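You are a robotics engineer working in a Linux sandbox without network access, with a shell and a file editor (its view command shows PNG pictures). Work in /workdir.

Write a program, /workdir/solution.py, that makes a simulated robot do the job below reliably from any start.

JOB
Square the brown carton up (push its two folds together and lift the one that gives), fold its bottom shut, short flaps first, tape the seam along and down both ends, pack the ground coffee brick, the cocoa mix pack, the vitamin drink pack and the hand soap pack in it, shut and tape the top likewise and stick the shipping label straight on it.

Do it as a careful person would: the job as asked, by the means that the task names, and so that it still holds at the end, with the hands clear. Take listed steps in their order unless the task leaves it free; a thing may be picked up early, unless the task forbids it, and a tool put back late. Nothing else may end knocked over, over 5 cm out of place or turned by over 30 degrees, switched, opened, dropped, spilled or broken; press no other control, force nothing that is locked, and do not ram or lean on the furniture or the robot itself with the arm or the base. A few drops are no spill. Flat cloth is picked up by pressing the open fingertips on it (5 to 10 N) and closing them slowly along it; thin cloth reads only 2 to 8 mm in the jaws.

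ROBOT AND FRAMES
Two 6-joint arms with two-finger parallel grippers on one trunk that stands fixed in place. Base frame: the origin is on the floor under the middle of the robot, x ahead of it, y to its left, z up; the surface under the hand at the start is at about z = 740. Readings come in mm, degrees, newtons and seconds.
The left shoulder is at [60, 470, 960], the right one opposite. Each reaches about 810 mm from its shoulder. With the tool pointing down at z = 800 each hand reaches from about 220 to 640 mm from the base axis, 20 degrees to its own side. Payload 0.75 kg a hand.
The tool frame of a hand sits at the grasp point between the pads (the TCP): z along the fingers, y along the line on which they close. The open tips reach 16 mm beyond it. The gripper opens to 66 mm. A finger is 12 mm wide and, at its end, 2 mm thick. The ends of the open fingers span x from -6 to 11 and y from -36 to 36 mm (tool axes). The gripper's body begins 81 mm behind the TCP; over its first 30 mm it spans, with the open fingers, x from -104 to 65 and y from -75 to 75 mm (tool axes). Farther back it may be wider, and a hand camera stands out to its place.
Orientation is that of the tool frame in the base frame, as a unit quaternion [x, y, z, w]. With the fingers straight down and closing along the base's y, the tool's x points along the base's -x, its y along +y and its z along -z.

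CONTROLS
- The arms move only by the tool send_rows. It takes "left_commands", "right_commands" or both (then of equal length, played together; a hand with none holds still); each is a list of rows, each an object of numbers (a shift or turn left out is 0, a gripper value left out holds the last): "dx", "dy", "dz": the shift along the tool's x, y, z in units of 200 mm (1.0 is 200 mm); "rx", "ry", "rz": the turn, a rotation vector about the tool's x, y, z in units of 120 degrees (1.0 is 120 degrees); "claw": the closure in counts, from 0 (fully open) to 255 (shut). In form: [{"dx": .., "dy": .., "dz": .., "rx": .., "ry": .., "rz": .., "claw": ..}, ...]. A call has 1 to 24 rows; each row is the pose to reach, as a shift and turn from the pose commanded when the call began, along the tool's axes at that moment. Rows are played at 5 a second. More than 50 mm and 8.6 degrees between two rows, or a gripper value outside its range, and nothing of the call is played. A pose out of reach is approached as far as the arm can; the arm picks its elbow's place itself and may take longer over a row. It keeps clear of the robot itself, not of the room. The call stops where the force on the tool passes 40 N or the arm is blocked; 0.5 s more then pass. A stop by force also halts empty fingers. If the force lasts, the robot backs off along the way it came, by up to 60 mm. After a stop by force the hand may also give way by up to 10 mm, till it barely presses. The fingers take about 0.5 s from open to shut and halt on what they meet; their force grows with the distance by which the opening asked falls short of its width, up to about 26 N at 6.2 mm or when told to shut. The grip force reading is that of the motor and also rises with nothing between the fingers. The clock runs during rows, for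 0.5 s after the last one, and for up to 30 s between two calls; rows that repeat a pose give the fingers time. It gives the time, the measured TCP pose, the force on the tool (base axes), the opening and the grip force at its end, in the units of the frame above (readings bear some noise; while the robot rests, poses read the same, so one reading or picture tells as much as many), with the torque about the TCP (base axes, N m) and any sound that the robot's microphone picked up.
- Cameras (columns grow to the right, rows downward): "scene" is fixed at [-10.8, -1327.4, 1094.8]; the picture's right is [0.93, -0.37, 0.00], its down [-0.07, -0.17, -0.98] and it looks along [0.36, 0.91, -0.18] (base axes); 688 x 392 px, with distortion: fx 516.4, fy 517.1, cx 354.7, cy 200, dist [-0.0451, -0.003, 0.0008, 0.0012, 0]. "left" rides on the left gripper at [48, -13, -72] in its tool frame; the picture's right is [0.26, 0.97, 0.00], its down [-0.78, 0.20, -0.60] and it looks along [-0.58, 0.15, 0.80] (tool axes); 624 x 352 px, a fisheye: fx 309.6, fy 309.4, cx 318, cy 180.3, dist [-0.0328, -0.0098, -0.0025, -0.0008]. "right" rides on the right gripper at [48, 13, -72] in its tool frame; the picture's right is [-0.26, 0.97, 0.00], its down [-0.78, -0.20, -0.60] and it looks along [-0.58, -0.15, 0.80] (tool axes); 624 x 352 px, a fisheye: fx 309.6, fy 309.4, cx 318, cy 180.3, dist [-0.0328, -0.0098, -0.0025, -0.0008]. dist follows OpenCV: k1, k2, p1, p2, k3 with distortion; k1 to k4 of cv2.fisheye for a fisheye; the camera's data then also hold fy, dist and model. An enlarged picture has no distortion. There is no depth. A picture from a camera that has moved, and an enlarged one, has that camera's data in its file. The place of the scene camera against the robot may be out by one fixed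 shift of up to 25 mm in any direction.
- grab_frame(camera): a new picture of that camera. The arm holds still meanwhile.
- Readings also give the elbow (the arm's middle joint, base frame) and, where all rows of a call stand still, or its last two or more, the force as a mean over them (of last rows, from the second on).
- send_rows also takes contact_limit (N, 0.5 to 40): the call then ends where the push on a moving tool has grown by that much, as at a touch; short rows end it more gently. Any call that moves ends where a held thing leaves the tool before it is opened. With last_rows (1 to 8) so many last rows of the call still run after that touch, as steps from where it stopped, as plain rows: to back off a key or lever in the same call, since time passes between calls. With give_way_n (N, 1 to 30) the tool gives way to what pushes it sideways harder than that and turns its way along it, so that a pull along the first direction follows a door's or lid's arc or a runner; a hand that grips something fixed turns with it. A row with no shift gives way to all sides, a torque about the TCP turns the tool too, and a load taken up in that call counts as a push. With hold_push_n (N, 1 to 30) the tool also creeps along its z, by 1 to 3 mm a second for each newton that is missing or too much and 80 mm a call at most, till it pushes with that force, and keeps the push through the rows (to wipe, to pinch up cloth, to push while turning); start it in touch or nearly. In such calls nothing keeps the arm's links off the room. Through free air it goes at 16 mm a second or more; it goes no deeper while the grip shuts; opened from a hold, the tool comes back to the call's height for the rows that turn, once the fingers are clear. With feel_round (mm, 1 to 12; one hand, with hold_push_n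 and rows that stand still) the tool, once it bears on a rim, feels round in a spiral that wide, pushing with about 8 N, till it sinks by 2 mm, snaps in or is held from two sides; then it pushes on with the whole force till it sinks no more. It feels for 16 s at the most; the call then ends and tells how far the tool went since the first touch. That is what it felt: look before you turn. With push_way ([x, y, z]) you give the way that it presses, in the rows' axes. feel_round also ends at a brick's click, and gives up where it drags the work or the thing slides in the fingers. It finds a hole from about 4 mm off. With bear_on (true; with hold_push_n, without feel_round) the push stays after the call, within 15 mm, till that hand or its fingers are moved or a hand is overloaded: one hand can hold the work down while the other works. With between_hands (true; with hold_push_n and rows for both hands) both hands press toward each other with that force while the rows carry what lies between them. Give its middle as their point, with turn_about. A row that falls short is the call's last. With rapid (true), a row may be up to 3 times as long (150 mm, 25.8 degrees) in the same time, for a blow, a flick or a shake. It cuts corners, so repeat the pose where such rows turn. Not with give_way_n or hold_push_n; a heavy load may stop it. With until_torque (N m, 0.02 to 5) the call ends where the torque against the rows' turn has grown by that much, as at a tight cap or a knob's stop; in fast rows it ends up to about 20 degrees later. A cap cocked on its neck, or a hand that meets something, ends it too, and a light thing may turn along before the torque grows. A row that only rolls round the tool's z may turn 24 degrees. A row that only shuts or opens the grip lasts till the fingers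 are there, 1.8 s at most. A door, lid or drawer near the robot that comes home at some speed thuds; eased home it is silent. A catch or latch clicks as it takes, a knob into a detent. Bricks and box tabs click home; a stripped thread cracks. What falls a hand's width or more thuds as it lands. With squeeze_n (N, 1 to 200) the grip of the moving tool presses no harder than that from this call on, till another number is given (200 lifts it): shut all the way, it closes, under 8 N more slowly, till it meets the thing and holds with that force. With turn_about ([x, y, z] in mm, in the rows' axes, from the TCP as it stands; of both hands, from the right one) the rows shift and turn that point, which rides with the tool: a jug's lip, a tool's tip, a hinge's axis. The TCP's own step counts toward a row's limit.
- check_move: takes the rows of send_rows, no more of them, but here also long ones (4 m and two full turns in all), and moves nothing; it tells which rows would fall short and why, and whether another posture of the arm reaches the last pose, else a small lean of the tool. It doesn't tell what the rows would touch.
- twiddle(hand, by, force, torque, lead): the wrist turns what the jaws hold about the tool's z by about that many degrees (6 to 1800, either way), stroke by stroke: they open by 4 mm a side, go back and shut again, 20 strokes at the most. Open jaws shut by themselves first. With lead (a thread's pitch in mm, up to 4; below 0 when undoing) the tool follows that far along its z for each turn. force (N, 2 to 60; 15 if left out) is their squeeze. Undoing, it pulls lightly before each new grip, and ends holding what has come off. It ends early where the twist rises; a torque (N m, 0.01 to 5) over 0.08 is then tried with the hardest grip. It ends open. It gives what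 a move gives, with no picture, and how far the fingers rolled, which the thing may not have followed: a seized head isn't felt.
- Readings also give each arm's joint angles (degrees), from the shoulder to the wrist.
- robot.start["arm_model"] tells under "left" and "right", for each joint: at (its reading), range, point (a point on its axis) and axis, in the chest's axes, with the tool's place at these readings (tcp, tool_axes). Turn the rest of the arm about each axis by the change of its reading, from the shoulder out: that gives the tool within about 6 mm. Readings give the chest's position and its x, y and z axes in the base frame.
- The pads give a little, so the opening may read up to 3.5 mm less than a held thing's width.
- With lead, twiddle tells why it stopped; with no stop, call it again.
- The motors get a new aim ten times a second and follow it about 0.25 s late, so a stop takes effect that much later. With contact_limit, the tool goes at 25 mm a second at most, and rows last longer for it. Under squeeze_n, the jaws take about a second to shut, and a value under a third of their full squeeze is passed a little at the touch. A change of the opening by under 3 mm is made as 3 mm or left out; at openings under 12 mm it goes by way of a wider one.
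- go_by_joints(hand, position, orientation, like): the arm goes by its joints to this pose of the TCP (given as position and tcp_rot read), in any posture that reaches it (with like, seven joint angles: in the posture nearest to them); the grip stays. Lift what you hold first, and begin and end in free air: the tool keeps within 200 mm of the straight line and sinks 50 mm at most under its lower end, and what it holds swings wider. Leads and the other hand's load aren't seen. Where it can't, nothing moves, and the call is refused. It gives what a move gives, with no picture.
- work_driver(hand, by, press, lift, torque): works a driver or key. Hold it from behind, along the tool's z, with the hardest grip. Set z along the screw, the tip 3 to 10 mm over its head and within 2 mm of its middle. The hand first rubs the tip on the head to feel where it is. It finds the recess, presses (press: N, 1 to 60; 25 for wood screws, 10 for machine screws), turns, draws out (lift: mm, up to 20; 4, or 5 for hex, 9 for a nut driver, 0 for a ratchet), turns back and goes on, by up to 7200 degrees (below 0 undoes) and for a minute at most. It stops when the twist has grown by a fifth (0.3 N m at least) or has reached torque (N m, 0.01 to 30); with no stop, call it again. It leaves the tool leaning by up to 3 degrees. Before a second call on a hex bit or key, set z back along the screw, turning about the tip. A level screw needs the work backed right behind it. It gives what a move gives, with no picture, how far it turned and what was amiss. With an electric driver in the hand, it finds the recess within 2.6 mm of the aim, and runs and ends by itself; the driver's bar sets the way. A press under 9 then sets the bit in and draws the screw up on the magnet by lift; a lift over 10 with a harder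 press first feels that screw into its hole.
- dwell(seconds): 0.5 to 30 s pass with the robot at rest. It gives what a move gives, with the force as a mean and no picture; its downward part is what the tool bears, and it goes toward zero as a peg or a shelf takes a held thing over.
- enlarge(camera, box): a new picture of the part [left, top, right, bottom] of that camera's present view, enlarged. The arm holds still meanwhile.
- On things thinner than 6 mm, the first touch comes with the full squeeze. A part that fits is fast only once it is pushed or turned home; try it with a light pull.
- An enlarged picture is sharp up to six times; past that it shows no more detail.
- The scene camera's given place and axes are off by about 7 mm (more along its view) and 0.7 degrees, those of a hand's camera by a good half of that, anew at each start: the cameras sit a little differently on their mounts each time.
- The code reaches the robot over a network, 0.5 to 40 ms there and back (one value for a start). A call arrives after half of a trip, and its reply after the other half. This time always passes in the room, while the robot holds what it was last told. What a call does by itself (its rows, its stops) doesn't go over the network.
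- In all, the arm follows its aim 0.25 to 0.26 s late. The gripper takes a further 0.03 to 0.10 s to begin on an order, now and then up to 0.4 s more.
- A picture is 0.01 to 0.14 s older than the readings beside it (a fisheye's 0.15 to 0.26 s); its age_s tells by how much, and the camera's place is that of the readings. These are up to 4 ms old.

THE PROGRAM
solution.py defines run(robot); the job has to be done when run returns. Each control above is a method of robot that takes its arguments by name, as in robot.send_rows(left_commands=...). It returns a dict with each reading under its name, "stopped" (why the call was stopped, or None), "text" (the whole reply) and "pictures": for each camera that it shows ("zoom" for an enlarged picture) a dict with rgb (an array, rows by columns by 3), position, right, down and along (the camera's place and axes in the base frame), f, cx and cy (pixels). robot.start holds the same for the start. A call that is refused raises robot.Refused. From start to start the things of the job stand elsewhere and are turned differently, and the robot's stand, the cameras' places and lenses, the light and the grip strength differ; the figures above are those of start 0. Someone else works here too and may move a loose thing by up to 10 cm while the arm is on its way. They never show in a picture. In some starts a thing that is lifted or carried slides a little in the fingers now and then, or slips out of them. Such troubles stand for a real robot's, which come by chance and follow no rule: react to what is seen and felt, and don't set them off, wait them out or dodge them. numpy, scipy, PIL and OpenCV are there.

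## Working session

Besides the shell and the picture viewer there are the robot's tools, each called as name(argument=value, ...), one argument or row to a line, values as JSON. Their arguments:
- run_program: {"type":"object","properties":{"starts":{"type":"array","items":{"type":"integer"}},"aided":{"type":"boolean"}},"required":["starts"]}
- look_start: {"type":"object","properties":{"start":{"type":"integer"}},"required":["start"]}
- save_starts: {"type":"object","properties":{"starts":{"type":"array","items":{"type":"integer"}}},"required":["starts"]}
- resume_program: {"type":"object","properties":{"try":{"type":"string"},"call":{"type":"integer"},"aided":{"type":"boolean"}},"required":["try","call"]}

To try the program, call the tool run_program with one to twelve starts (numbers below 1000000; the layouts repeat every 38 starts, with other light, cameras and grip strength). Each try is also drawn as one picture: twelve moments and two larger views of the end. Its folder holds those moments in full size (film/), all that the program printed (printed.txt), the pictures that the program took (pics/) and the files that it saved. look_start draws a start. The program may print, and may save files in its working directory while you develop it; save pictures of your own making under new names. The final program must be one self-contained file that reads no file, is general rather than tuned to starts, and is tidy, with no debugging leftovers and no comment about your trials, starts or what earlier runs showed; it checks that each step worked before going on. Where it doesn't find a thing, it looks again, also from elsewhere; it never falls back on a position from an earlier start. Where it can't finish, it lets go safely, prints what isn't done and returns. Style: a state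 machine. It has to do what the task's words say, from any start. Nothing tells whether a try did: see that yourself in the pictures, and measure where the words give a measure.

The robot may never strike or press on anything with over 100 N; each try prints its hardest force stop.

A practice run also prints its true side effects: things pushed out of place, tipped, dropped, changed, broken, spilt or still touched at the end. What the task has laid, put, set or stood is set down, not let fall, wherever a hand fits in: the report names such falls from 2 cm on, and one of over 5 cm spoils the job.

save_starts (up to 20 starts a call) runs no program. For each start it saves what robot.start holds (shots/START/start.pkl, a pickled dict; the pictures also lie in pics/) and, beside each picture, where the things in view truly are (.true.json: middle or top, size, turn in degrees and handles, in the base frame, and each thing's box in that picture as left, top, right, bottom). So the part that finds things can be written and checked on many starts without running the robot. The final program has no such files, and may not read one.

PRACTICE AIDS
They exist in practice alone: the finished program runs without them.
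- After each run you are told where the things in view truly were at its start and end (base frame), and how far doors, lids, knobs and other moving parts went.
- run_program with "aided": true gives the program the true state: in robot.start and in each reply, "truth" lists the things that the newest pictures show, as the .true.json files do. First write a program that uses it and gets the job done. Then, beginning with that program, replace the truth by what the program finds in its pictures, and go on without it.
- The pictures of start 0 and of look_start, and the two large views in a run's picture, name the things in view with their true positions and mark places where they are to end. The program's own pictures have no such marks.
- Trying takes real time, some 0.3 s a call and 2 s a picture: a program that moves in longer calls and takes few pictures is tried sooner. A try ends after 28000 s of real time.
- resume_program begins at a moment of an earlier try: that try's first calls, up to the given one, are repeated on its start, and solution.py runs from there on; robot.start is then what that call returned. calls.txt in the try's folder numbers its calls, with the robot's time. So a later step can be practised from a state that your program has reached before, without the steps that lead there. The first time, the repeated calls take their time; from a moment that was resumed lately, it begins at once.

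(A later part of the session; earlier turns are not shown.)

run_program(
  starts=[13,14,15,16,17,18,19,43],
  aided=true,
)

```text
start 13: the program ran to its end; ended at 727 s after 419 calls; force stops 0; side effects: none; picture: runs/110_start13/film.png
truly, at the start (base frame, mm): brown carton middle [380.0, -203.0, 742.0], turned 23.0 degrees; ground coffee brick middle [338.0, 23.0, 760.0], turned 2.0 degrees; brown carton inside top [398.0, -244.0, 818.0], turned 23.0 degrees; cocoa mix pack middle [322.0, 152.0, 758.0], turned -155.0 degrees; vitamin drink pack middle [494.0, 144.0, 755.0], turned 96.0 degrees; hand soap pack middle [437.0, 304.0, 755.0], turned -178.0 degrees; shipping label middle [603.0, 86.0, 815.0], turned -110.0 degrees; brown carton left wall middle [348.0, -216.0, 748.0], turned to 2.0 degrees (shut 90.0, open 0.0); brown carton left bottom flap middle [381.0, -295.0, 748.0], turned to 0.0 degrees (shut 90.0, open 0.0); brown carton front bottom flap middle [415.0, -285.0, 742.0], turned to 0.0 degrees (shut 90.0, open 0.0); brown carton left top flap middle [315.0, -138.0, 748.0], turned to 0.0 degrees (shut 90.0, open 0.0); brown carton back wall middle [518.0, -144.0, 751.0], turned to 178.0 degrees (shut 90.0, open 0.0); brown carton front top flap middle [346.0, -121.0, 742.0], turned to 0.0 degrees (shut 90.0, open 0.0); brown carton back bottom flap middle [553.0, -226.0, 751.0], turned to 0.0 degrees (shut 90.0, open 0.0); brown carton back top flap middle [484.0, -62.0, 751.0], turned to 0.0 degrees (shut 90.0, open 0.0); brown carton right bottom flap middle [584.0, -209.0, 744.0], turned to -0.0 degrees (shut 90.0, open 0.0)
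truly, at the end (base frame, mm): brown carton middle [393.0, -2.0, 866.0], turned 167.0 degrees; ground coffee brick middle [557.0, 357.0, 760.0], turned 1.0 degrees; brown carton inside top [376.0, -77.0, 911.0], turned 167.0 degrees; vitamin drink pack middle [526.0, 210.0, 755.0], turned 98.0 degrees; shipping label middle [603.0, 86.0, 815.0], turned -110.0 degrees; brown carton back bottom flap middle [360.0, -121.0, 940.0], turned to 52.9 degrees (shut 90.0, open 0.0); brown carton back wall middle [353.0, -150.0, 866.0], turned to 92.5 degrees (shut 90.0, open 0.0); brown carton left bottom flap middle [445.0, -91.0, 914.0], turned to 88.8 degrees (shut 90.0, open 0.0); brown carton left wall middle [482.0, -101.0, 866.0], turned to 87.5 degrees (shut 90.0, open 0.0); brown carton front bottom flap middle [386.0, -32.0, 940.0], turned to 53.0 degrees (shut 90.0, open 0.0); brown carton right bottom flap middle [301.0, -62.0, 914.0], turned to 88.8 degrees (shut 90.0, open 0.0); brown carton back top flap middle [353.0, -149.0, 778.0], turned to 1.7 degrees (shut 90.0, open 0.0); brown carton left top flap middle [482.0, -101.0, 782.0], turned to 0.2 degrees (shut 90.0, open 0.0); red tape gun middle [558.0, 85.0, 842.0], turned -9.0 degrees; brown carton right wall middle [264.0, -52.0, 866.0], turned to 87.5 degrees (shut 90.0, open 0.0)
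truly, parts that move: brown carton left wall turns from 90 (shut) to 0 (open) degrees: 2 at the start, 2 to 135 on the way, 87.5 at the end; brown carton left bottom flap turns from 90 (shut) to 0 (open) degrees: 0 at the start, 0 to 130.3 on the way, 88.8 at the end; brown carton front bottom flap turns from 90 (shut) to 0 (open) degrees: 0 at the start, -53.9 to 90.3 on the way, 53 at the end; brown carton left top flap turns from 90 (shut) to 0 (open) degrees: 0 at the start, 0 to 0.4 on the way, 0.2 at the end; brown carton back wall turns from 90 (shut) to 0 (open) degrees: 178 at the start, 45 to 178 on the way, 92.5 at the end; brown carton front top flap turns from 90 (shut) to 0 (open) degrees: 0 at the start, -4.6 to 1.5 on the way, -0.6 at the end; brown carton back bottom flap turns from 90 (shut) to 0 (open) degrees: 0 at the start, -52.8 to 90.8 on the way, 52.9 at the end; brown carton back top flap turns from 90 (shut) to 0 (open) degrees: 0 at the start, -1.7 to 5.1 on the way, 1.7 at the end

start 14: the program ran to its end; ended at 1206 s after 722 calls; force stops 0; side effects: none; picture: runs/110_start14/film.png
truly, at the start (base frame, mm): brown carton middle [338.0, -68.0, 742.0], turned -85.0 degrees; ground coffee brick middle [367.0, 167.0, 760.0], turned -177.0 degrees; brown carton inside top [294.0, -72.0, 818.0], turned -85.0 degrees; cocoa mix pack middle [313.0, 273.0, 758.0], turned 100.0 degrees; vitamin drink pack middle [449.0, 264.0, 755.0], turned -8.0 degrees; hand soap pack middle [510.0, 396.0, 755.0], turned -66.0 degrees; shipping label middle [575.0, 182.0, 815.0], turned -101.0 degrees; label feeder middle [600.0, 177.0, 777.0], turned -101.0 degrees; brown carton left bottom flap middle [250.0, -41.0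, 748.0], turned to 0.0 degrees (shut 90.0, open 0.0); brown carton front bottom flap middle [250.0, -76.0, 742.0], turned to 0.0 degrees (shut 90.0, open 0.0); brown carton left wall middle [335.0, -33.0, 748.0], turned to 2.0 degrees (shut 90.0, open 0.0); brown carton left top flap middle [419.0, -25.0, 748.0], turned to 0.0 degrees (shut 90.0, open 0.0); brown carton back bottom flap middle [263.0, -225.0, 751.0], turned to 0.0 degrees (shut 90.0, open 0.0); brown carton back wall middle [352.0, -217.0, 751.0], turned to 178.0 degrees (shut 90.0, open 0.0); brown carton front top flap middle [426.0, -60.0, 742.0], turned to 0.0 degrees (shut 90.0, open 0.0); brown carton right bottom flap middle [271.0, -260.0, 744.0], turned to -0.0 degrees (shut 90.0, open 0.0)
truly, at the end (base frame, mm): brown carton middle [370.0, 155.0, 792.0], turned -18.0 degrees; ground coffee brick middle [387.0, 29.0, 767.0], turned -17.0 degrees; brown carton inside top [346.0, 82.0, 748.0], turned -18.0 degrees; cocoa mix pack middle [312.0, 130.0, 765.0], turned -18.0 degrees; vitamin drink pack middle [410.0, 100.0, 762.0], turned -18.0 degrees; hand soap pack middle [510.0, 396.0, 755.0], turned -66.0 degrees; shipping label middle [575.0, 182.0, 815.0], turned -101.0 degrees; brown carton front top flap middle [377.0, 175.0, 875.0], turned to -32.9 degrees (shut 90.0, open 0.0); red tape gun middle [489.0, -463.0, 769.0], turned 11.0 degrees; brown carton left top flap middle [243.0, 116.0, 877.0], turned to -1.0 degrees (shut 90.0, open 0.0); brown carton right top flap middle [456.0, 47.0, 877.0], turned to -0.0 degrees (shut 90.0, open 0.0); label feeder middle [600.0, 177.0, 777.0], turned -101.0 degrees; brown carton front bottom flap middle [358.0, 119.0, 742.0], turned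 to 90.0 degrees (shut 90.0, open 0.0); brown carton left wall middle [243.0, 116.0, 792.0], turned to 87.4 degrees (shut 90.0, open 0.0); brown carton back top flap middle [322.0, -13.0, 875.0], turned to -34.9 degrees (shut 90.0, open 0.0); brown carton right wall middle [456.0, 46.0, 792.0], turned to 87.4 degrees (shut 90.0, open 0.0)
truly, parts that move: brown carton left bottom flap turns from 90 (shut) to 0 (open) degrees: 0 at the start, 0 to 134.2 on the way, 89.7 at the end; brown carton front bottom flap turns from 90 (shut) to 0 (open) degrees: 0 at the start, -67.1 to 90.3 on the way, 90 at the end; brown carton left wall turns from 90 (shut) to 0 (open) degrees: 2 at the start, 2 to 135 on the way, 87.4 at the end; brown carton left top flap turns from 90 (shut) to 0 (open) degrees: 0 at the start, -1 to 0 on the way, -1 at the end; brown carton back bottom flap turns from 90 (shut) to 0 (open) degrees: 0 at the start, -67.3 to 90.7 on the way, 89.9 at the end; brown carton back wall turns from 90 (shut) to 0 (open) degrees: 178 at the start, 45 to 178 on the way, 92.6 at the end; brown carton front top flap turns from 90 (shut) to 0 (open) degrees: 0 at the start, -51.7 to 1.3 on the way, -32.9 at the end; brown carton right bottom flap turns from 90 (shut) to 0 (open) degrees: -0 at the start, -0 to 133.8 on the way, 89.7 at the end

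start 15: the program ran to its end; ended at 1527 s after 884 calls; force stops 0; side effects: none; picture: runs/110_start15/film.png
truly, at the start (base frame, mm): ground coffee brick middle [379.0, 73.0, 760.0], turned -82.0 degrees; brown carton inside top [485.0, -157.0, 818.0], turned -93.0 degrees; cocoa mix pack middle [357.0, 206.0, 758.0], turned 74.0 degrees; vitamin drink pack middle [534.0, 32.0, 755.0], turned 45.0 degrees; hand soap pack middle [517.0, 145.0, 755.0], turned -134.0 degrees; shipping label middle [656.0, 88.0, 815.0], turned -113.0 degrees; brown carton left bottom flap middle [446.0, -120.0, 748.0], turned to 0.0 degrees (shut 90.0, open 0.0); brown carton front bottom flap middle [441.0, -155.0, 742.0], turned to 0.0 degrees (shut 90.0, open 0.0); brown carton back bottom flap middle [433.0, -305.0, 751.0], turned to 0.0 degrees (shut 90.0, open 0.0); brown carton right bottom flap middle [435.0, -340.0, 744.0], turned to -0.0 degrees (shut 90.0, open 0.0); brown carton left wall middle [531.0, -125.0, 748.0], turned to 2.0 degrees (shut 90.0, open 0.0); brown carton back wall middle [521.0, -309.0, 751.0], turned to 178.0 degrees (shut 90.0, open 0.0); brown carton right wall middle [519.0, -345.0, 744.0], turned to 2.0 degrees (shut 90.0, open 0.0); brown carton left top flap middle [616.0, -129.0, 748.0], turned to 0.0 degrees (shut 90.0, open 0.0); brown carton front top flap middle [618.0, -165.0, 742.0], turned to 0.0 degrees (shut 90.0, open 0.0); label feeder middle [680.0, 77.0, 777.0], turned -113.0 degrees
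truly, at the end (base frame, mm): brown carton middle [408.0, 3.0, 792.0], turned -16.0 degrees; shipping label middle [404.0, -35.0, 846.0], turned -105.0 degrees; red tape gun middle [564.0, -499.0, 769.0], turned 10.0 degrees; brown carton back top flap middle [382.0, -109.0, 844.0], turned to 88.7 degrees (shut 90.0, open 0.0); brown carton back wall middle [372.0, -146.0, 792.0], turned to 92.1 degrees (shut 90.0, open 0.0); brown carton right top flap middle [461.0, -93.0, 839.0], turned to 89.7 degrees (shut 90.0, open 0.0); brown carton right wall middle [498.0, -102.0, 792.0], turned to 87.9 degrees (shut 90.0, open 0.0); brown carton front top flap middle [398.0, -34.0, 844.0], turned to 89.3 degrees (shut 90.0, open 0.0); brown carton left top flap middle [319.0, -50.0, 839.0], turned to 89.7 degrees (shut 90.0, open 0.0); brown carton back bottom flap middle [382.0, -109.0, 742.0], turned to 90.0 degrees (shut 90.0, open 0.0)
truly, parts that move: brown carton left bottom flap turns from 90 (shut) to 0 (open) degrees: 0 at the start, 0 to 132.1 on the way, 89.7 at the end; brown carton front bottom flap turns from 90 (shut) to 0 (open) degrees: 0 at the start, -53.9 to 90.3 on the way, 90 at the end; brown carton back bottom flap turns from 90 (shut) to 0 (open) degrees: 0 at the start, -53.1 to 90.7 on the way, 90 at the end; brown carton right bottom flap turns from 90 (shut) to 0 (open) degrees: -0 at the start, -0 to 130.3 on the way, 89.7 at the end; brown carton left wall turns from 90 (shut) to 0 (open) degrees: 2 at the start, 2 to 135 on the way, 87.9 at the end; brown carton back wall turns from 90 (shut) to 0 (open) degrees: 178 at the start, 45 to 178 on the way, 92.1 at the end; brown carton right wall turns from 90 (shut) to 0 (open) degrees: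 2 at the start, 2 to 135 on the way, 87.9 at the end; brown carton left top flap turns from 90 (shut) to 0 (open) degrees: 0 at the start, 0 to 130.5 on the way, 89.7 at the end

start 16: the program ran to its end; ended at 1118 s after 662 calls; force stops 0; side effects: none; picture: runs/110_start16/film.png
truly, at the start (base frame, mm): brown carton middle [382.0, -60.0, 742.0], turned -104.0 degrees; ground coffee brick middle [313.0, 179.0, 760.0], turned -39.0 degrees; brown carton inside top [339.0, -50.0, 818.0], turned -104.0 degrees; cocoa mix pack middle [402.0, 303.0, 758.0], turned 110.0 degrees; vitamin drink pack middle [446.0, 150.0, 755.0], turned -83.0 degrees; hand soap pack middle [546.0, 369.0, 755.0], turned -124.0 degrees; shipping label middle [545.0, 171.0, 815.0], turned -108.0 degrees; brown carton left bottom flap middle [308.0, -6.0, 748.0], turned to 0.0 degrees (shut 90.0, open 0.0); brown carton front bottom flap middle [296.0, -39.0, 742.0], turned to 0.0 degrees (shut 90.0, open 0.0); brown carton back bottom flap middle [260.0, -184.0, 751.0], turned to 0.0 degrees (shut 90.0, open 0.0); brown carton left wall middle [390.0, -26.0, 748.0], turned to 2.0 degrees (shut 90.0, open 0.0); brown carton back wall middle [346.0, -206.0, 751.0], turned to 178.0 degrees (shut 90.0, open 0.0); brown carton right bottom flap middle [255.0, -219.0, 744.0], turned to -0.0 degrees (shut 90.0, open 0.0); label feeder middle [569.0, 163.0, 777.0], turned -108.0 degrees; brown carton right wall middle [337.0, -240.0, 744.0], turned to 2.0 degrees (shut 90.0, open 0.0); brown carton left top flap middle [473.0, -47.0, 748.0], turned to 0.0 degrees (shut 90.0, open 0.0)
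truly, at the end (base frame, mm): brown carton middle [357.0, 120.0, 792.0], turned -9.0 degrees; ground coffee brick middle [390.0, -2.0, 767.0], turned 171.0 degrees; brown carton inside top [345.0, 44.0, 748.0], turned -9.0 degrees; cocoa mix pack middle [301.0, 90.0, 765.0], turned -8.0 degrees; vitamin drink pack middle [405.0, 74.0, 762.0], turned 171.0 degrees; hand soap pack middle [546.0, 369.0, 755.0], turned -124.0 degrees; shipping label middle [545.0, 171.0, 815.0], turned -108.0 degrees; brown carton front top flap middle [360.0, 142.0, 874.0], turned to -34.8 degrees (shut 90.0, open 0.0); red tape gun middle [532.0, -419.0, 769.0], turned -9.0 degrees; label feeder middle [569.0, 163.0, 777.0], turned -108.0 degrees; brown carton back top flap middle [336.0, -54.0, 875.0], turned to -34.2 degrees (shut 90.0, open 0.0); brown carton right top flap middle [458.0, 26.0, 877.0], turned to 0.0 degrees (shut 90.0, open 0.0); brown carton left top flap middle [237.0, 61.0, 877.0], turned to 0.0 degrees (shut 90.0, open 0.0)
truly, parts that move: brown carton left bottom flap turns from 90 (shut) to 0 (open) degrees: 0 at the start, 0 to 131.4 on the way, 89.7 at the end; brown carton front bottom flap turns from 90 (shut) to 0 (open) degrees: 0 at the start, -54.5 to 90.3 on the way, 90.1 at the end; brown carton back bottom flap turns from 90 (shut) to 0 (open) degrees: 0 at the start, -54.1 to 90.7 on the way, 90 at the end; brown carton left wall turns from 90 (shut) to 0 (open) degrees: 2 at the start, 2 to 135 on the way, 87.4 at the end; brown carton back wall turns from 90 (shut) to 0 (open) degrees: 178 at the start, 45 to 178 on the way, 92.6 at the end; brown carton right bottom flap turns from 90 (shut) to 0 (open) degrees: -0 at the start, -0 to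 127.9 on the way, 89.7 at the end; brown carton right wall turns from 90 (shut) to 0 (open) degrees: 2 at the start, 2 to 135 on the way, 87.4 at the end; brown carton left top flap turns from 90 (shut) to 0 (open) degrees: 0 at the start, 0 to 0 on the way, 0 at the end

start 17: the program ran to its end; ended at 1346 s after 783 calls; force stops 0; side effects: none; picture: runs/110_start17/film.png
truly, at the start (base frame, mm): brown carton middle [404.0, -144.0, 742.0], turned -105.0 degrees; ground coffee brick middle [481.0, 189.0, 760.0], turned -108.0 degrees; brown carton inside top [361.0, -133.0, 818.0], turned -105.0 degrees; cocoa mix pack middle [291.0, 173.0, 758.0], turned 89.0 degrees; vitamin drink pack middle [412.0, 71.0, 755.0], turned 70.0 degrees; hand soap pack middle [386.0, 225.0, 755.0], turned -101.0 degrees; shipping label middle [611.0, 62.0, 815.0], turned -56.0 degrees; brown carton left bottom flap middle [331.0, -88.0, 748.0], turned to 0.0 degrees (shut 90.0, open 0.0); brown carton front bottom flap middle [318.0, -121.0, 742.0], turned to 0.0 degrees (shut 90.0, open 0.0); brown carton left wall middle [413.0, -110.0, 748.0], turned to 2.0 degrees (shut 90.0, open 0.0); brown carton back bottom flap middle [280.0, -266.0, 751.0], turned to 0.0 degrees (shut 90.0, open 0.0); brown carton back wall middle [366.0, -289.0, 751.0], turned to 178.0 degrees (shut 90.0, open 0.0); brown carton left top flap middle [495.0, -132.0, 748.0], turned to 0.0 degrees (shut 90.0, open 0.0); brown carton front top flap middle [490.0, -167.0, 742.0], turned to 0.0 degrees (shut 90.0, open 0.0); label feeder middle [632.0, 77.0, 777.0], turned -56.0 degrees; brown carton back top flap middle [452.0, -312.0, 751.0], turned to 0.0 degrees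 (shut 90.0, open 0.0)
truly, at the end (base frame, mm): brown carton middle [400.0, -110.0, 792.0], turned -21.0 degrees; shipping label middle [611.0, 62.0, 815.0], turned -56.0 degrees; brown carton back top flap middle [364.0, -220.0, 843.0], turned to 90.1 degrees (shut 90.0, open 0.0); brown carton right top flap middle [444.0, -211.0, 839.0], turned to 90.0 degrees (shut 90.0, open 0.0); brown carton back wall middle [350.0, -255.0, 792.0], turned to 92.4 degrees (shut 90.0, open 0.0); brown carton right wall middle [480.0, -223.0, 792.0], turned to 87.6 degrees (shut 90.0, open 0.0); brown carton front top flap middle [386.0, -146.0, 843.0], turned to 90.3 degrees (shut 90.0, open 0.0); red tape gun middle [507.0, -550.0, 769.0], turned 19.0 degrees; brown carton left top flap middle [307.0, -155.0, 839.0], turned to 90.0 degrees (shut 90.0, open 0.0); brown carton left wall middle [271.0, -142.0, 792.0], turned to 87.6 degrees (shut 90.0, open 0.0); brown carton front bottom flap middle [386.0, -146.0, 742.0], turned to 90.0 degrees (shut 90.0, open 0.0)
truly, parts that move: brown carton left bottom flap turns from 90 (shut) to 0 (open) degrees: 0 at the start, 0 to 132 on the way, 89.7 at the end; brown carton front bottom flap turns from 90 (shut) to 0 (open) degrees: 0 at the start, -67.3 to 90.4 on the way, 90 at the end; brown carton left wall turns from 90 (shut) to 0 (open) degrees: 2 at the start, 2 to 135 on the way, 87.6 at the end; brown carton back bottom flap turns from 90 (shut) to 0 (open) degrees: 0 at the start, -66.7 to 90.7 on the way, 90 at the end; brown carton back wall turns from 90 (shut) to 0 (open) degrees: 178 at the start, 45 to 178 on the way, 92.4 at the end; brown carton left top flap turns from 90 (shut) to 0 (open) degrees: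 0 at the start, 0 to 133.4 on the way, 90 at the end; brown carton front top flap turns from 90 (shut) to 0 (open) degrees: 0 at the start, -69.2 to 90.3 on the way, 90.3 at the end; brown carton back top flap turns from 90 (shut) to 0 (open) degrees: 0 at the start, -72 to 90.6 on the way, 90.1 at the end

start 18: the program ran to its end; ended at 1384 s after 792 calls; force stops 0; side effects: none; picture: runs/110_start18/film.png
truly, at the start (base frame, mm): brown carton middle [420.0, -135.0, 742.0], turned -90.0 degrees; ground coffee brick middle [335.0, 60.0, 760.0], turned 0.0 degrees; brown carton inside top [375.0, -135.0, 818.0], turned -90.0 degrees; cocoa mix pack middle [321.0, 220.0, 758.0], turned 137.0 degrees; vitamin drink pack middle [428.0, 107.0, 755.0], turned -84.0 degrees; hand soap pack middle [451.0, 198.0, 755.0], turned 174.0 degrees; shipping label middle [545.0, 100.0, 815.0], turned -90.0 degrees; brown carton front bottom flap middle [331.0, -135.0, 742.0], turned to 0.0 degrees (shut 90.0, open 0.0); brown carton left bottom flap middle [335.0, -100.0, 748.0], turned to 0.0 degrees (shut 90.0, open 0.0); label feeder middle [571.0, 100.0, 777.0], turned -90.0 degrees; brown carton left wall middle [420.0, -100.0, 748.0], turned to 2.0 degrees (shut 90.0, open 0.0); brown carton back bottom flap middle [331.0, -285.0, 751.0], turned to 0.0 degrees (shut 90.0, open 0.0); brown carton back wall middle [420.0, -285.0, 751.0], turned to 178.0 degrees (shut 90.0, open 0.0); brown carton right bottom flap middle [335.0, -320.0, 744.0], turned to -0.0 degrees (shut 90.0, open 0.0); brown carton left top flap middle [505.0, -100.0, 748.0], turned to 0.0 degrees (shut 90.0, open 0.0); brown carton front top flap middle [509.0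, -135.0, 742.0], turned to 0.0 degrees (shut 90.0, open 0.0)
truly, at the end (base frame, mm): brown carton middle [393.0, -4.0, 792.0], turned -18.0 degrees; shipping label middle [388.0, -43.0, 845.0], turned -107.0 degrees; red tape gun middle [440.0, -524.0, 769.0], turned 11.0 degrees; brown carton back top flap middle [364.0, -116.0, 843.0], turned to 90.0 degrees (shut 90.0, open 0.0); brown carton right top flap middle [442.0, -101.0, 839.0], turned to 90.0 degrees (shut 90.0, open 0.0); brown carton back wall middle [352.0, -152.0, 792.0], turned to 92.4 degrees (shut 90.0, open 0.0); brown carton right wall middle [479.0, -112.0, 792.0], turned to 87.6 degrees (shut 90.0, open 0.0); brown carton front top flap middle [381.0, -40.0, 843.0], turned to 90.3 degrees (shut 90.0, open 0.0); brown carton left top flap middle [303.0, -54.0, 839.0], turned to 90.0 degrees (shut 90.0, open 0.0); brown carton back bottom flap middle [364.0, -116.0, 742.0], turned to 90.0 degrees (shut 90.0, open 0.0); label feeder middle [571.0, 100.0, 777.0], turned -90.0 degrees
truly, parts that move: brown carton front bottom flap turns from 90 (shut) to 0 (open) degrees: 0 at the start, -67.8 to 90.3 on the way, 90 at the end; brown carton left bottom flap turns from 90 (shut) to 0 (open) degrees: 0 at the start, 0 to 134.2 on the way, 89.7 at the end; brown carton left wall turns from 90 (shut) to 0 (open) degrees: 2 at the start, 2 to 135 on the way, 87.6 at the end; brown carton back bottom flap turns from 90 (shut) to 0 (open) degrees: 0 at the start, -68 to 90.7 on the way, 90 at the end; brown carton back wall turns from 90 (shut) to 0 (open) degrees: 178 at the start, 45 to 178 on the way, 92.4 at the end; brown carton right bottom flap turns from 90 (shut) to 0 (open) degrees: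 -0 at the start, -0 to 138.4 on the way, 89.7 at the end; brown carton left top flap turns from 90 (shut) to 0 (open) degrees: 0 at the start, 0 to 132.6 on the way, 90 at the end; brown carton front top flap turns from 90 (shut) to 0 (open) degrees: 0 at the start, -68.2 to 90.3 on the way, 90.3 at the end

start 19: the program ran to its end; ended at 1302 s after 745 calls; force stops 0; side effects: none; picture: runs/110_start19/film.png
truly, at the start (base frame, mm): brown carton middle [470.0, -85.0, 742.0], turned -90.0 degrees; ground coffee brick middle [341.0, 121.0, 760.0], turned 0.0 degrees; brown carton inside top [425.0, -85.0, 818.0], turned -90.0 degrees; cocoa mix pack middle [356.0, 246.0, 758.0], turned -80.0 degrees; vitamin drink pack middle [490.0, 235.0, 755.0], turned 71.0 degrees; hand soap pack middle [603.0, 275.0, 755.0], turned -60.0 degrees; shipping label middle [595.0, 150.0, 815.0], turned -90.0 degrees; brown carton front bottom flap middle [381.0, -85.0, 742.0], turned to 0.0 degrees (shut 90.0, open 0.0); brown carton left bottom flap middle [385.0, -50.0, 748.0], turned to 0.0 degrees (shut 90.0, open 0.0); brown carton left wall middle [470.0, -50.0, 748.0], turned to 2.0 degrees (shut 90.0, open 0.0); brown carton back bottom flap middle [381.0, -235.0, 751.0], turned to 0.0 degrees (shut 90.0, open 0.0); brown carton back wall middle [470.0, -235.0, 751.0], turned to 178.0 degrees (shut 90.0, open 0.0); brown carton right bottom flap middle [385.0, -270.0, 744.0], turned to -0.0 degrees (shut 90.0, open 0.0); brown carton left top flap middle [555.0, -50.0, 748.0], turned to 0.0 degrees (shut 90.0, open 0.0); brown carton right wall middle [470.0, -270.0, 744.0], turned to 2.0 degrees (shut 90.0, open 0.0); brown carton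 front top flap middle [559.0, -85.0, 742.0], turned to 0.0 degrees (shut 90.0, open 0.0)
truly, at the end (base frame, mm): brown carton middle [411.0, 10.0, 792.0], turned -19.0 degrees; shipping label middle [404.0, -28.0, 845.0], turned -108.0 degrees; red tape gun middle [489.0, -475.0, 769.0], turned 9.0 degrees; brown carton back top flap middle [380.0, -101.0, 843.0], turned to 89.9 degrees (shut 90.0, open 0.0); brown carton back wall middle [368.0, -137.0, 792.0], turned to 92.4 degrees (shut 90.0, open 0.0); brown carton right top flap middle [459.0, -89.0, 839.0], turned to 90.0 degrees (shut 90.0, open 0.0); brown carton right wall middle [495.0, -100.0, 792.0], turned to 87.6 degrees (shut 90.0, open 0.0); brown carton front top flap middle [399.0, -26.0, 843.0], turned to 90.3 degrees (shut 90.0, open 0.0); brown carton left top flap middle [320.0, -39.0, 839.0], turned to 90.0 degrees (shut 90.0, open 0.0); brown carton back bottom flap middle [380.0, -101.0, 742.0], turned to 90.0 degrees (shut 90.0, open 0.0); label feeder middle [621.0, 150.0, 777.0], turned -90.0 degrees
truly, parts that move: brown carton front bottom flap turns from 90 (shut) to 0 (open) degrees: 0 at the start, -55.6 to 90.3 on the way, 90 at the end; brown carton left bottom flap turns from 90 (shut) to 0 (open) degrees: 0 at the start, 0 to 135.6 on the way, 89.7 at the end; brown carton left wall turns from 90 (shut) to 0 (open) degrees: 2 at the start, 2 to 135 on the way, 87.6 at the end; brown carton back bottom flap turns from 90 (shut) to 0 (open) degrees: 0 at the start, -54.7 to 90.6 on the way, 90 at the end; brown carton back wall turns from 90 (shut) to 0 (open) degrees: 178 at the start, 45 to 178 on the way, 92.4 at the end; brown carton right bottom flap turns from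 90 (shut) to 0 (open) degrees: -0 at the start, -0 to 137.2 on the way, 89.7 at the end; brown carton left top flap turns from 90 (shut) to 0 (open) degrees: 0 at the start, 0 to 132.6 on the way, 90 at the end; brown carton right wall turns from 90 (shut) to 0 (open) degrees: 2 at the start, 2 to 135 on the way, 87.6 at the end

start 43: the program ran to its end; ended at 1017 s after 594 calls; force stops 0; side effects: none; picture: runs/110_start43/film.png
truly, at the start (base frame, mm): brown carton middle [414.0, -76.0, 742.0], turned -67.0 degrees; ground coffee brick middle [351.0, 153.0, 760.0], turned 85.0 degrees; brown carton inside top [373.0, -93.0, 818.0], turned -67.0 degrees; cocoa mix pack middle [387.0, 307.0, 758.0], turned 129.0 degrees; vitamin drink pack middle [478.0, 152.0, 755.0], turned 86.0 degrees; hand soap pack middle [585.0, 290.0, 755.0], turned -43.0 degrees; shipping label middle [643.0, 143.0, 815.0], turned -72.0 degrees; brown carton left bottom flap middle [322.0, -76.0, 748.0], turned to 0.0 degrees (shut 90.0, open 0.0); brown carton front bottom flap middle [332.0, -110.0, 742.0], turned to 0.0 degrees (shut 90.0, open 0.0); brown carton left wall middle [400.0, -44.0, 748.0], turned to 2.0 degrees (shut 90.0, open 0.0); label feeder middle [668.0, 151.0, 777.0], turned -72.0 degrees; brown carton back bottom flap middle [390.0, -249.0, 751.0], turned to 0.0 degrees (shut 90.0, open 0.0); brown carton left top flap middle [478.0, -11.0, 748.0], turned to 0.0 degrees (shut 90.0, open 0.0); brown carton front top flap middle [496.0, -42.0, 742.0], turned to 0.0 degrees (shut 90.0, open 0.0); brown carton back wall middle [472.0, -214.0, 751.0], turned to 178.0 degrees (shut 90.0, open 0.0); brown carton right bottom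 flap middle [407.0, -279.0, 744.0], turned to -0.0 degrees (shut 90.0, open 0.0)
truly, at the end (base frame, mm): brown carton middle [385.0, 94.0, 792.0], turned 12.0 degrees; ground coffee brick middle [461.0, -9.0, 767.0], turned 16.0 degrees; brown carton inside top [400.0, 19.0, 748.0], turned 12.0 degrees; cocoa mix pack middle [345.0, 47.0, 765.0], turned 13.0 degrees; vitamin drink pack middle [445.0, 66.0, 762.0], turned 12.0 degrees; hand soap pack middle [585.0, 290.0, 755.0], turned -43.0 degrees; shipping label middle [643.0, 143.0, 815.0], turned -72.0 degrees; red tape gun middle [511.0, -521.0, 769.0], turned 22.0 degrees; brown carton front top flap middle [382.0, 109.0, 878.0], turned to -24.3 degrees (shut 90.0, open 0.0); brown carton back top flap middle [426.0, -75.0, 875.0], turned to -32.7 degrees (shut 90.0, open 0.0); brown carton right top flap middle [513.0, 42.0, 877.0], turned to 0.0 degrees (shut 90.0, open 0.0); brown carton back wall middle [422.0, -55.0, 792.0], turned to 92.6 degrees (shut 90.0, open 0.0)
truly, parts that move: brown carton left bottom flap turns from 90 (shut) to 0 (open) degrees: 0 at the start, 0 to 131.4 on the way, 89.8 at the end; brown carton front bottom flap turns from 90 (shut) to 0 (open) degrees: 0 at the start, -54.2 to 90.3 on the way, 90.1 at the end; brown carton left wall turns from 90 (shut) to 0 (open) degrees: 2 at the start, 2 to 135 on the way, 87.4 at the end; brown carton back bottom flap turns from 90 (shut) to 0 (open) degrees: 0 at the start, -54.4 to 90.6 on the way, 90 at the end; brown carton left top flap turns from 90 (shut) to 0 (open) degrees: 0 at the start, 0 to 0 on the way, 0 at the end; brown carton front top flap turns from 90 (shut) to 0 (open) degrees: 0 at the start, -48.4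 to 1.4 on the way, -24.3 at the end; brown carton back wall turns from 90 (shut) to 0 (open) degrees: 178 at the start, 45 to 178 on the way, 92.6 at the end; brown carton right bottom flap turns from 90 (shut) to 0 (open) degrees: -0 at the start, -0 to 130.6 on the way, 89.8 at the end
```

```bash
cd /workdir; python3 an/sum.py 110 22
```

```text
== 110_start13 calls 415 t 716 make_room4 slide_car5 square_up1 fold_shor3 tape_seam1 recover5
  [77 t=137 MAKE_ROOM]
  83 see vitami BAD 1/74 by [0,0,0] err[-35,-64,-2]
  [83 t=147 MAKE_ROOM]
  86 see vitami 13/25 by [-3,7,6] err[-22,7,-37]
  [269 t=484 TAPE_SEAM]
  ! 285 heard: thud
  ! 285 stopped in row 1 (right hand): the held thing left the tool; the commanded pose is now the measured one
  TAPE_SEAM: stopped in row 1 (right hand): the held thing left the tool; the commanded pose is now the measured one
  [292 t=522 PUT_GUN_BACK]
  PUT_GUN_BACK: the tape gun is not to be seen
  [318 t=564 PUT_GUN_BACK]
  PUT_GUN_BACK: the tape gun is not to be seen
  [344 t=605 PUT_GUN_BACK]
  PUT_GUN_BACK: the tape gun is not to be seen
  [370 t=646 PUT_GUN_BACK]
  PUT_GUN_BACK: the tape gun is not to be seen
  [396 t=687 PUT_GUN_BACK]
  PUT_GUN_BACK: the tape gun is not to be seen
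  [415 t=716 GIVE_UP]
  Not done: taping the bottom, packing the ground coffee brick, packing the cocoa mix pack, packing the vitamin drink pack, packing the hand soap pack, 
== 110_start14 calls 719 t 1199 make_room2 slide_car2 square_up1 fold_shor3 tape_seam1 turn_over1 fetch_pac9 recover8
  [60 t=115 SLIDE_CARTON]
  63 see carton BAD 3/85 by [-1,12,1,0,0,0,0,0] err[71,-42,-59]
  [418 t=763 FETCH_PACK]
  422 see vitami BAD 0/58 by [-3,-8,5] err[-9,-39,-14]
  [422 t=772 FETCH_PACK]
  426 see vitami 21/46 by [2,-1,-3] err[-25,6,0]
  430 see vitami BAD 10/48 by [1,0,0] err[-24,5,0]
  [430 t=791 FETCH_PACK]
  433 see vitami BAD 0/0 by [0,0,0] err[-42,-236,8]
  [479 t=874 CHECK_PACKS]
  485 insp 0.71 uprig [347,63,-9,93,-3,-2,88,-37] err [4,2,0,0,-3,-2,121,-3]
  [489 t=888 FETCH_PACK]
  492 see cocoa  BAD 0/0 by [0,0,0] err[7,-6,5]
  495 see cocoa  BAD 0/0 by [0,0,0] err[7,-6,5]
  498 see cocoa  BAD 0/0 by [0,0,0] err[1,-10,10]
  501 see cocoa  BAD 0/4 by [0,0,0] err[22,1,0]
  507 see cocoa  BAD 0/0 by [0,0,0] err[5,-1,-2]
  FETCH_PACK: the cocoa mix pack is not to be seen
  [513 t=917 CHECK_PACKS]
  519 insp 0.64 uprig [336,80,-17,106,83,-3,91,-38] err [-11,4,0,13,83,-3,124,-3]
  [523 t=932 FETCH_PACK]
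  526 see cocoa  BAD 0/0 by [0,0,0] err[5,2,-2]
== 110_start15 calls 861 t 1493 make_room6 slide_car3 square_up1 fold_shor6 tape_seam3 turn_over1 fetch_pac4 clear_way1
  [711 t=1242 CHECK_TAPE]
  The tape has a gap at the seam
  [861 t=1493 PRESS_LABEL]
  The job is done.
== 110_start16 calls 660 t 1111 make_room4 slide_car4 square_up2 fold_shor3 tape_seam1 turn_over1 fetch_pac8 recover4
  [137 t=227 SLIDE_CARTON]
  140 see carton 62/74 by [2,4,-3,0,0,0,0,0] err[-18,-26,6]
  [167 t=277 CHECK_SQUARE]
  173 insp 0.91 tube [356,-104,-96,2,0,0,0,0] err [-26,-44,8,0,0,0,0,0]
  [197 t=325 CHECK_SQUARE]
  203 insp 0.75 tube [349,-115,-95,81,0,0,0,0] err [-33,-55,9,4,0,0,0,0]
  [529 t=926 CHECK_PACKS]
  535 insp 0.75 uprig [347,45,-8,92,-2,-2,91,-34] err [0,1,0,-1,-2,-2,123,-3]
  [539 t=939 FETCH_PACK]
  542 see cocoa  BAD 0/0 by [0,0,0] err[1,-7,2]
  545 see cocoa  BAD 0/0 by [0,0,0] err[4,-7,7]
  548 see cocoa  BAD 0/0 by [0,0,0] err[-2,-14,7]
  551 see cocoa  BAD 0/0 by [0,0,0] err[-32,6,7]
  FETCH_PACK: the cocoa mix pack is not to be seen
  [563 t=968 CHECK_PACKS]
  569 insp 0.63 uprig [339,46,-8,98,-6,-1,100,-35] err [-9,1,0,6,-6,-1,132,-3]
  [573 t=982 FETCH_PACK]
  576 see cocoa  BAD 9/9 by [-3,0,1] err[2,-1,-1]
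  FETCH_PACK: no hand can get at the cocoa mix pack
  [585 t=1000 CHECK_PACKS]
  597 insp 0.56 uprig [323,-6,1,92,-17,13,-30,-34] err [-16,1,0,0,-17,13,-1,-3]
  [618 t=1052 CHECK_PACKS]
== 110_start17 calls 780 t 1341 make_room5 slide_car3 square_up1 fold_shor6 tape_seam2 turn_over1 fetch_pac4 clear_way6 recover4
  [716 t=1262 FETCH_LABEL]
  FETCH_LABEL: the left arm cannot reach [540.  22. 937.]
  [732 t=1282 FETCH_LABEL]
  FETCH_LABEL: the left arm cannot reach [540.  22. 937.]
  [748 t=1301 FETCH_LABEL]
  FETCH_LABEL: the left arm cannot reach [540.  22. 937.]
  [764 t=1321 FETCH_LABEL]
  FETCH_LABEL: the left arm cannot reach [540.  22. 937.]
  [780 t=1341 FETCH_LABEL]
  FETCH_LABEL: the left arm cannot reach [540.  22. 937.]
  [780 t=1341 GIVE_UP]
  Not done: sticking the label on
== 110_start18 calls 769 t 1350 make_room6 slide_car4 square_up1 fold_shor6 tape_seam2 turn_over1 fetch_pac4 clear_way2
  [78 t=136 MAKE_ROOM]
  84 see hand s BAD 8/59 by [3,-8,1] err[57,6,0]
  [275 t=479 FETCH_GUN]
  287 see tape g 77/89 by [4,0,0] err[13,7,1]
  [631 t=1111 FETCH_GUN]
  643 see tape g 74/82 by [2,-1,0] err[11,6,0]
  [769 t=1350 PRESS_LABEL]
  The job is done.
== 110_start19 calls 722 t 1267 make_room4 slide_car3 square_up1 fold_shor6 tape_seam2 turn_over1 fetch_pac4 clear_way1
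  [113 t=187 SLIDE_CARTON]
  116 see carton 71/72 by [2,3,-3,0,0,0,0,0] err[-96,-36,7]
  [121 t=198 SLIDE_CARTON]
  124 see carton 82/88 by [1,0,0,0,0,0,0,0] err[-116,-42,10]
  [151 t=248 CHECK_SQUARE]
  157 insp 0.66 tube [353,-147,-80,82,0,0,0,0] err [-117,-62,10,4,0,0,0,0]
  [685 t=1205 CLEAR_WAY]
  695 see label  BAD 25/60 by [-3,-4,5] err[0,-5,0]
  [722 t=1267 PRESS_LABEL]
  The job is done.
== 110_start43 calls 591 t 1011 make_room4 slide_car5 square_up1 fold_shor3 tape_seam1 turn_over1 fetch_pac4 recover5
  [40 t=89 MAKE_ROOM]
  43 see vitami BAD 2/60 by [2,6,0] err[-22,-12,33]
  [97 t=176 SLIDE_CARTON]
  100 see carton 78/84 by [-4,1,2,0,0,0,0,0] err[23,3,-16]
  [106 t=189 SLIDE_CARTON]
  109 see carton 92/99 by [1,0,0,0,0,0,0,0] err[-50,-44,-8]
  [117 t=209 SLIDE_CARTON]
  120 see carton 78/84 by [2,3,-1,0,0,0,0,0] err[-34,-42,-19]
  [125 t=220 SLIDE_CARTON]
  128 see carton 82/89 by [-1,2,1,0,0,0,0,0] err[-52,-48,-17]
  [154 t=270 CHECK_SQUARE]
  160 insp 0.76 tube [360,-143,-84,83,0,0,0,0] err [-54,-67,-17,5,0,0,0,0]
  [478 t=870 CHECK_PACKS]
  484 insp 0.65 uprig [393,79,-9,92,-2,-1,86,-36] err [-3,0,0,-1,-2,-1,119,-3]
  [488 t=884 FETCH_PACK]
  491 see cocoa  BAD 0/0 by [0,0,0] err[-2,-2,-2]
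  FETCH_PACK: no hand can get at the cocoa mix pack
  [507 t=911 CHECK_PACKS]
  CHECK_PACKS: the carton is not to be seen as it should be
  [525 t=932 CHECK_PACKS]
  CHECK_PACKS: the carton is not to be seen as it should be
  [543 t=954 CHECK_PACKS]
```

```bash
cd /workdir; grep -n "def scanned_flaps" -A28 src/d_sight.py; sed -n '/^269 /,/^292 /p' runs/110_start13/out.txt | cut -c1-160; sed -n '278,286p' runs/110_start13/calls.txt | cut -c1-150
```

```text
349:def scanned_flaps(carton, views):
350-    """The standing carton's values, with each upper flap at the angle at which its free edges show best."""
351-    twin, angles = carton.changed(carton.values), np.arange(-64, 96, 2)
352-    for flap in (Carton.LEFT_FLAP, Carton.RIGHT_FLAP, Carton.FAR, Carton.NEAR):
353-        half, boxes = twin.hinges()[flap][1] / 2 - 3, twin.boxes()
354-        rim = [(x, 0, Carton.FLAP) for x in np.arange(-half, half, 3)]
355-        rim += [(x, 0, z) for x in (-half, half) for z in range(30, Carton.FLAP, 5)]
356-        points = np.array([at(twin.flap(flap, angle), rim) for angle in angles])
357-        screens, scores = boxes[::3] + (boxes[7::3] if flap < Carton.LEFT_FLAP else []), 1
358-        for view in views:
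359-            shown = view.sees(points.reshape(-1, 3), screens).reshape(len(angles), -1)
360-            scores *= ((sample(view.contrast(), view.project(points)) * shown).sum(1) + 4.5) / (shown.sum(1) + 15)
361-        best, present = scores.argmax(), np.abs(angles - twin.values[flap]) < 8
362-        if scores[best] > max(0.45 ** len(views), 1.3 * scores[present].max(initial=0)):
363-            twin.values[flap] = angles[best]
364-    return twin.values
365-
366-
367-def tape_shows(view, points, across):
368-    """Whether both halves of the tape show at each of these points of its track: in another colour than the card, or glossy."""
369-    gains = []
370-    for side in (-1, 1):
371-        logs = np.log(4 + sample(view.rgb, view.project(points[:, None] + side * np.outer((9, 15, 38, 44, 50), across))))
372-        change = logs[:, :2] - np.median(logs[:, 2:], 1, keepdims=True)
373-        shade = np.minimum(change.mean(2, keepdims=True), 0)
374-        gains.append(np.linalg.norm(change - shade, axis=2).max(1))
375-    print("   gains", np.round(np.min(gains, 0) * 100).astype(int)) #DEV
376-    return np.min(gains, 0) > 0.09
377-
269 t=484 TAPE_SEAM
   aim -47.0
   aim -4.0
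   ! 285 heard: thud
   ! 285 stopped in row 1 (right hand): the held thing left the tool; the commanded pose is now the measured one
TAPE_SEAM: stopped in row 1 (right hand): the held thing left the tool; the commanded pose is now the measured one
285 t=510 RECOVER
292 t=522 PUT_GUN_BACK
278 501.5 s grab_frame
279 503.1 s send_rows
280 504.1 s dwell
281 504.1 s grab_frame
282 506.1 s send_rows
283 506.8 s send_rows
284 509.2 s send_rows
285 510.0 s send_rows
286 511.1 s send_rows
```

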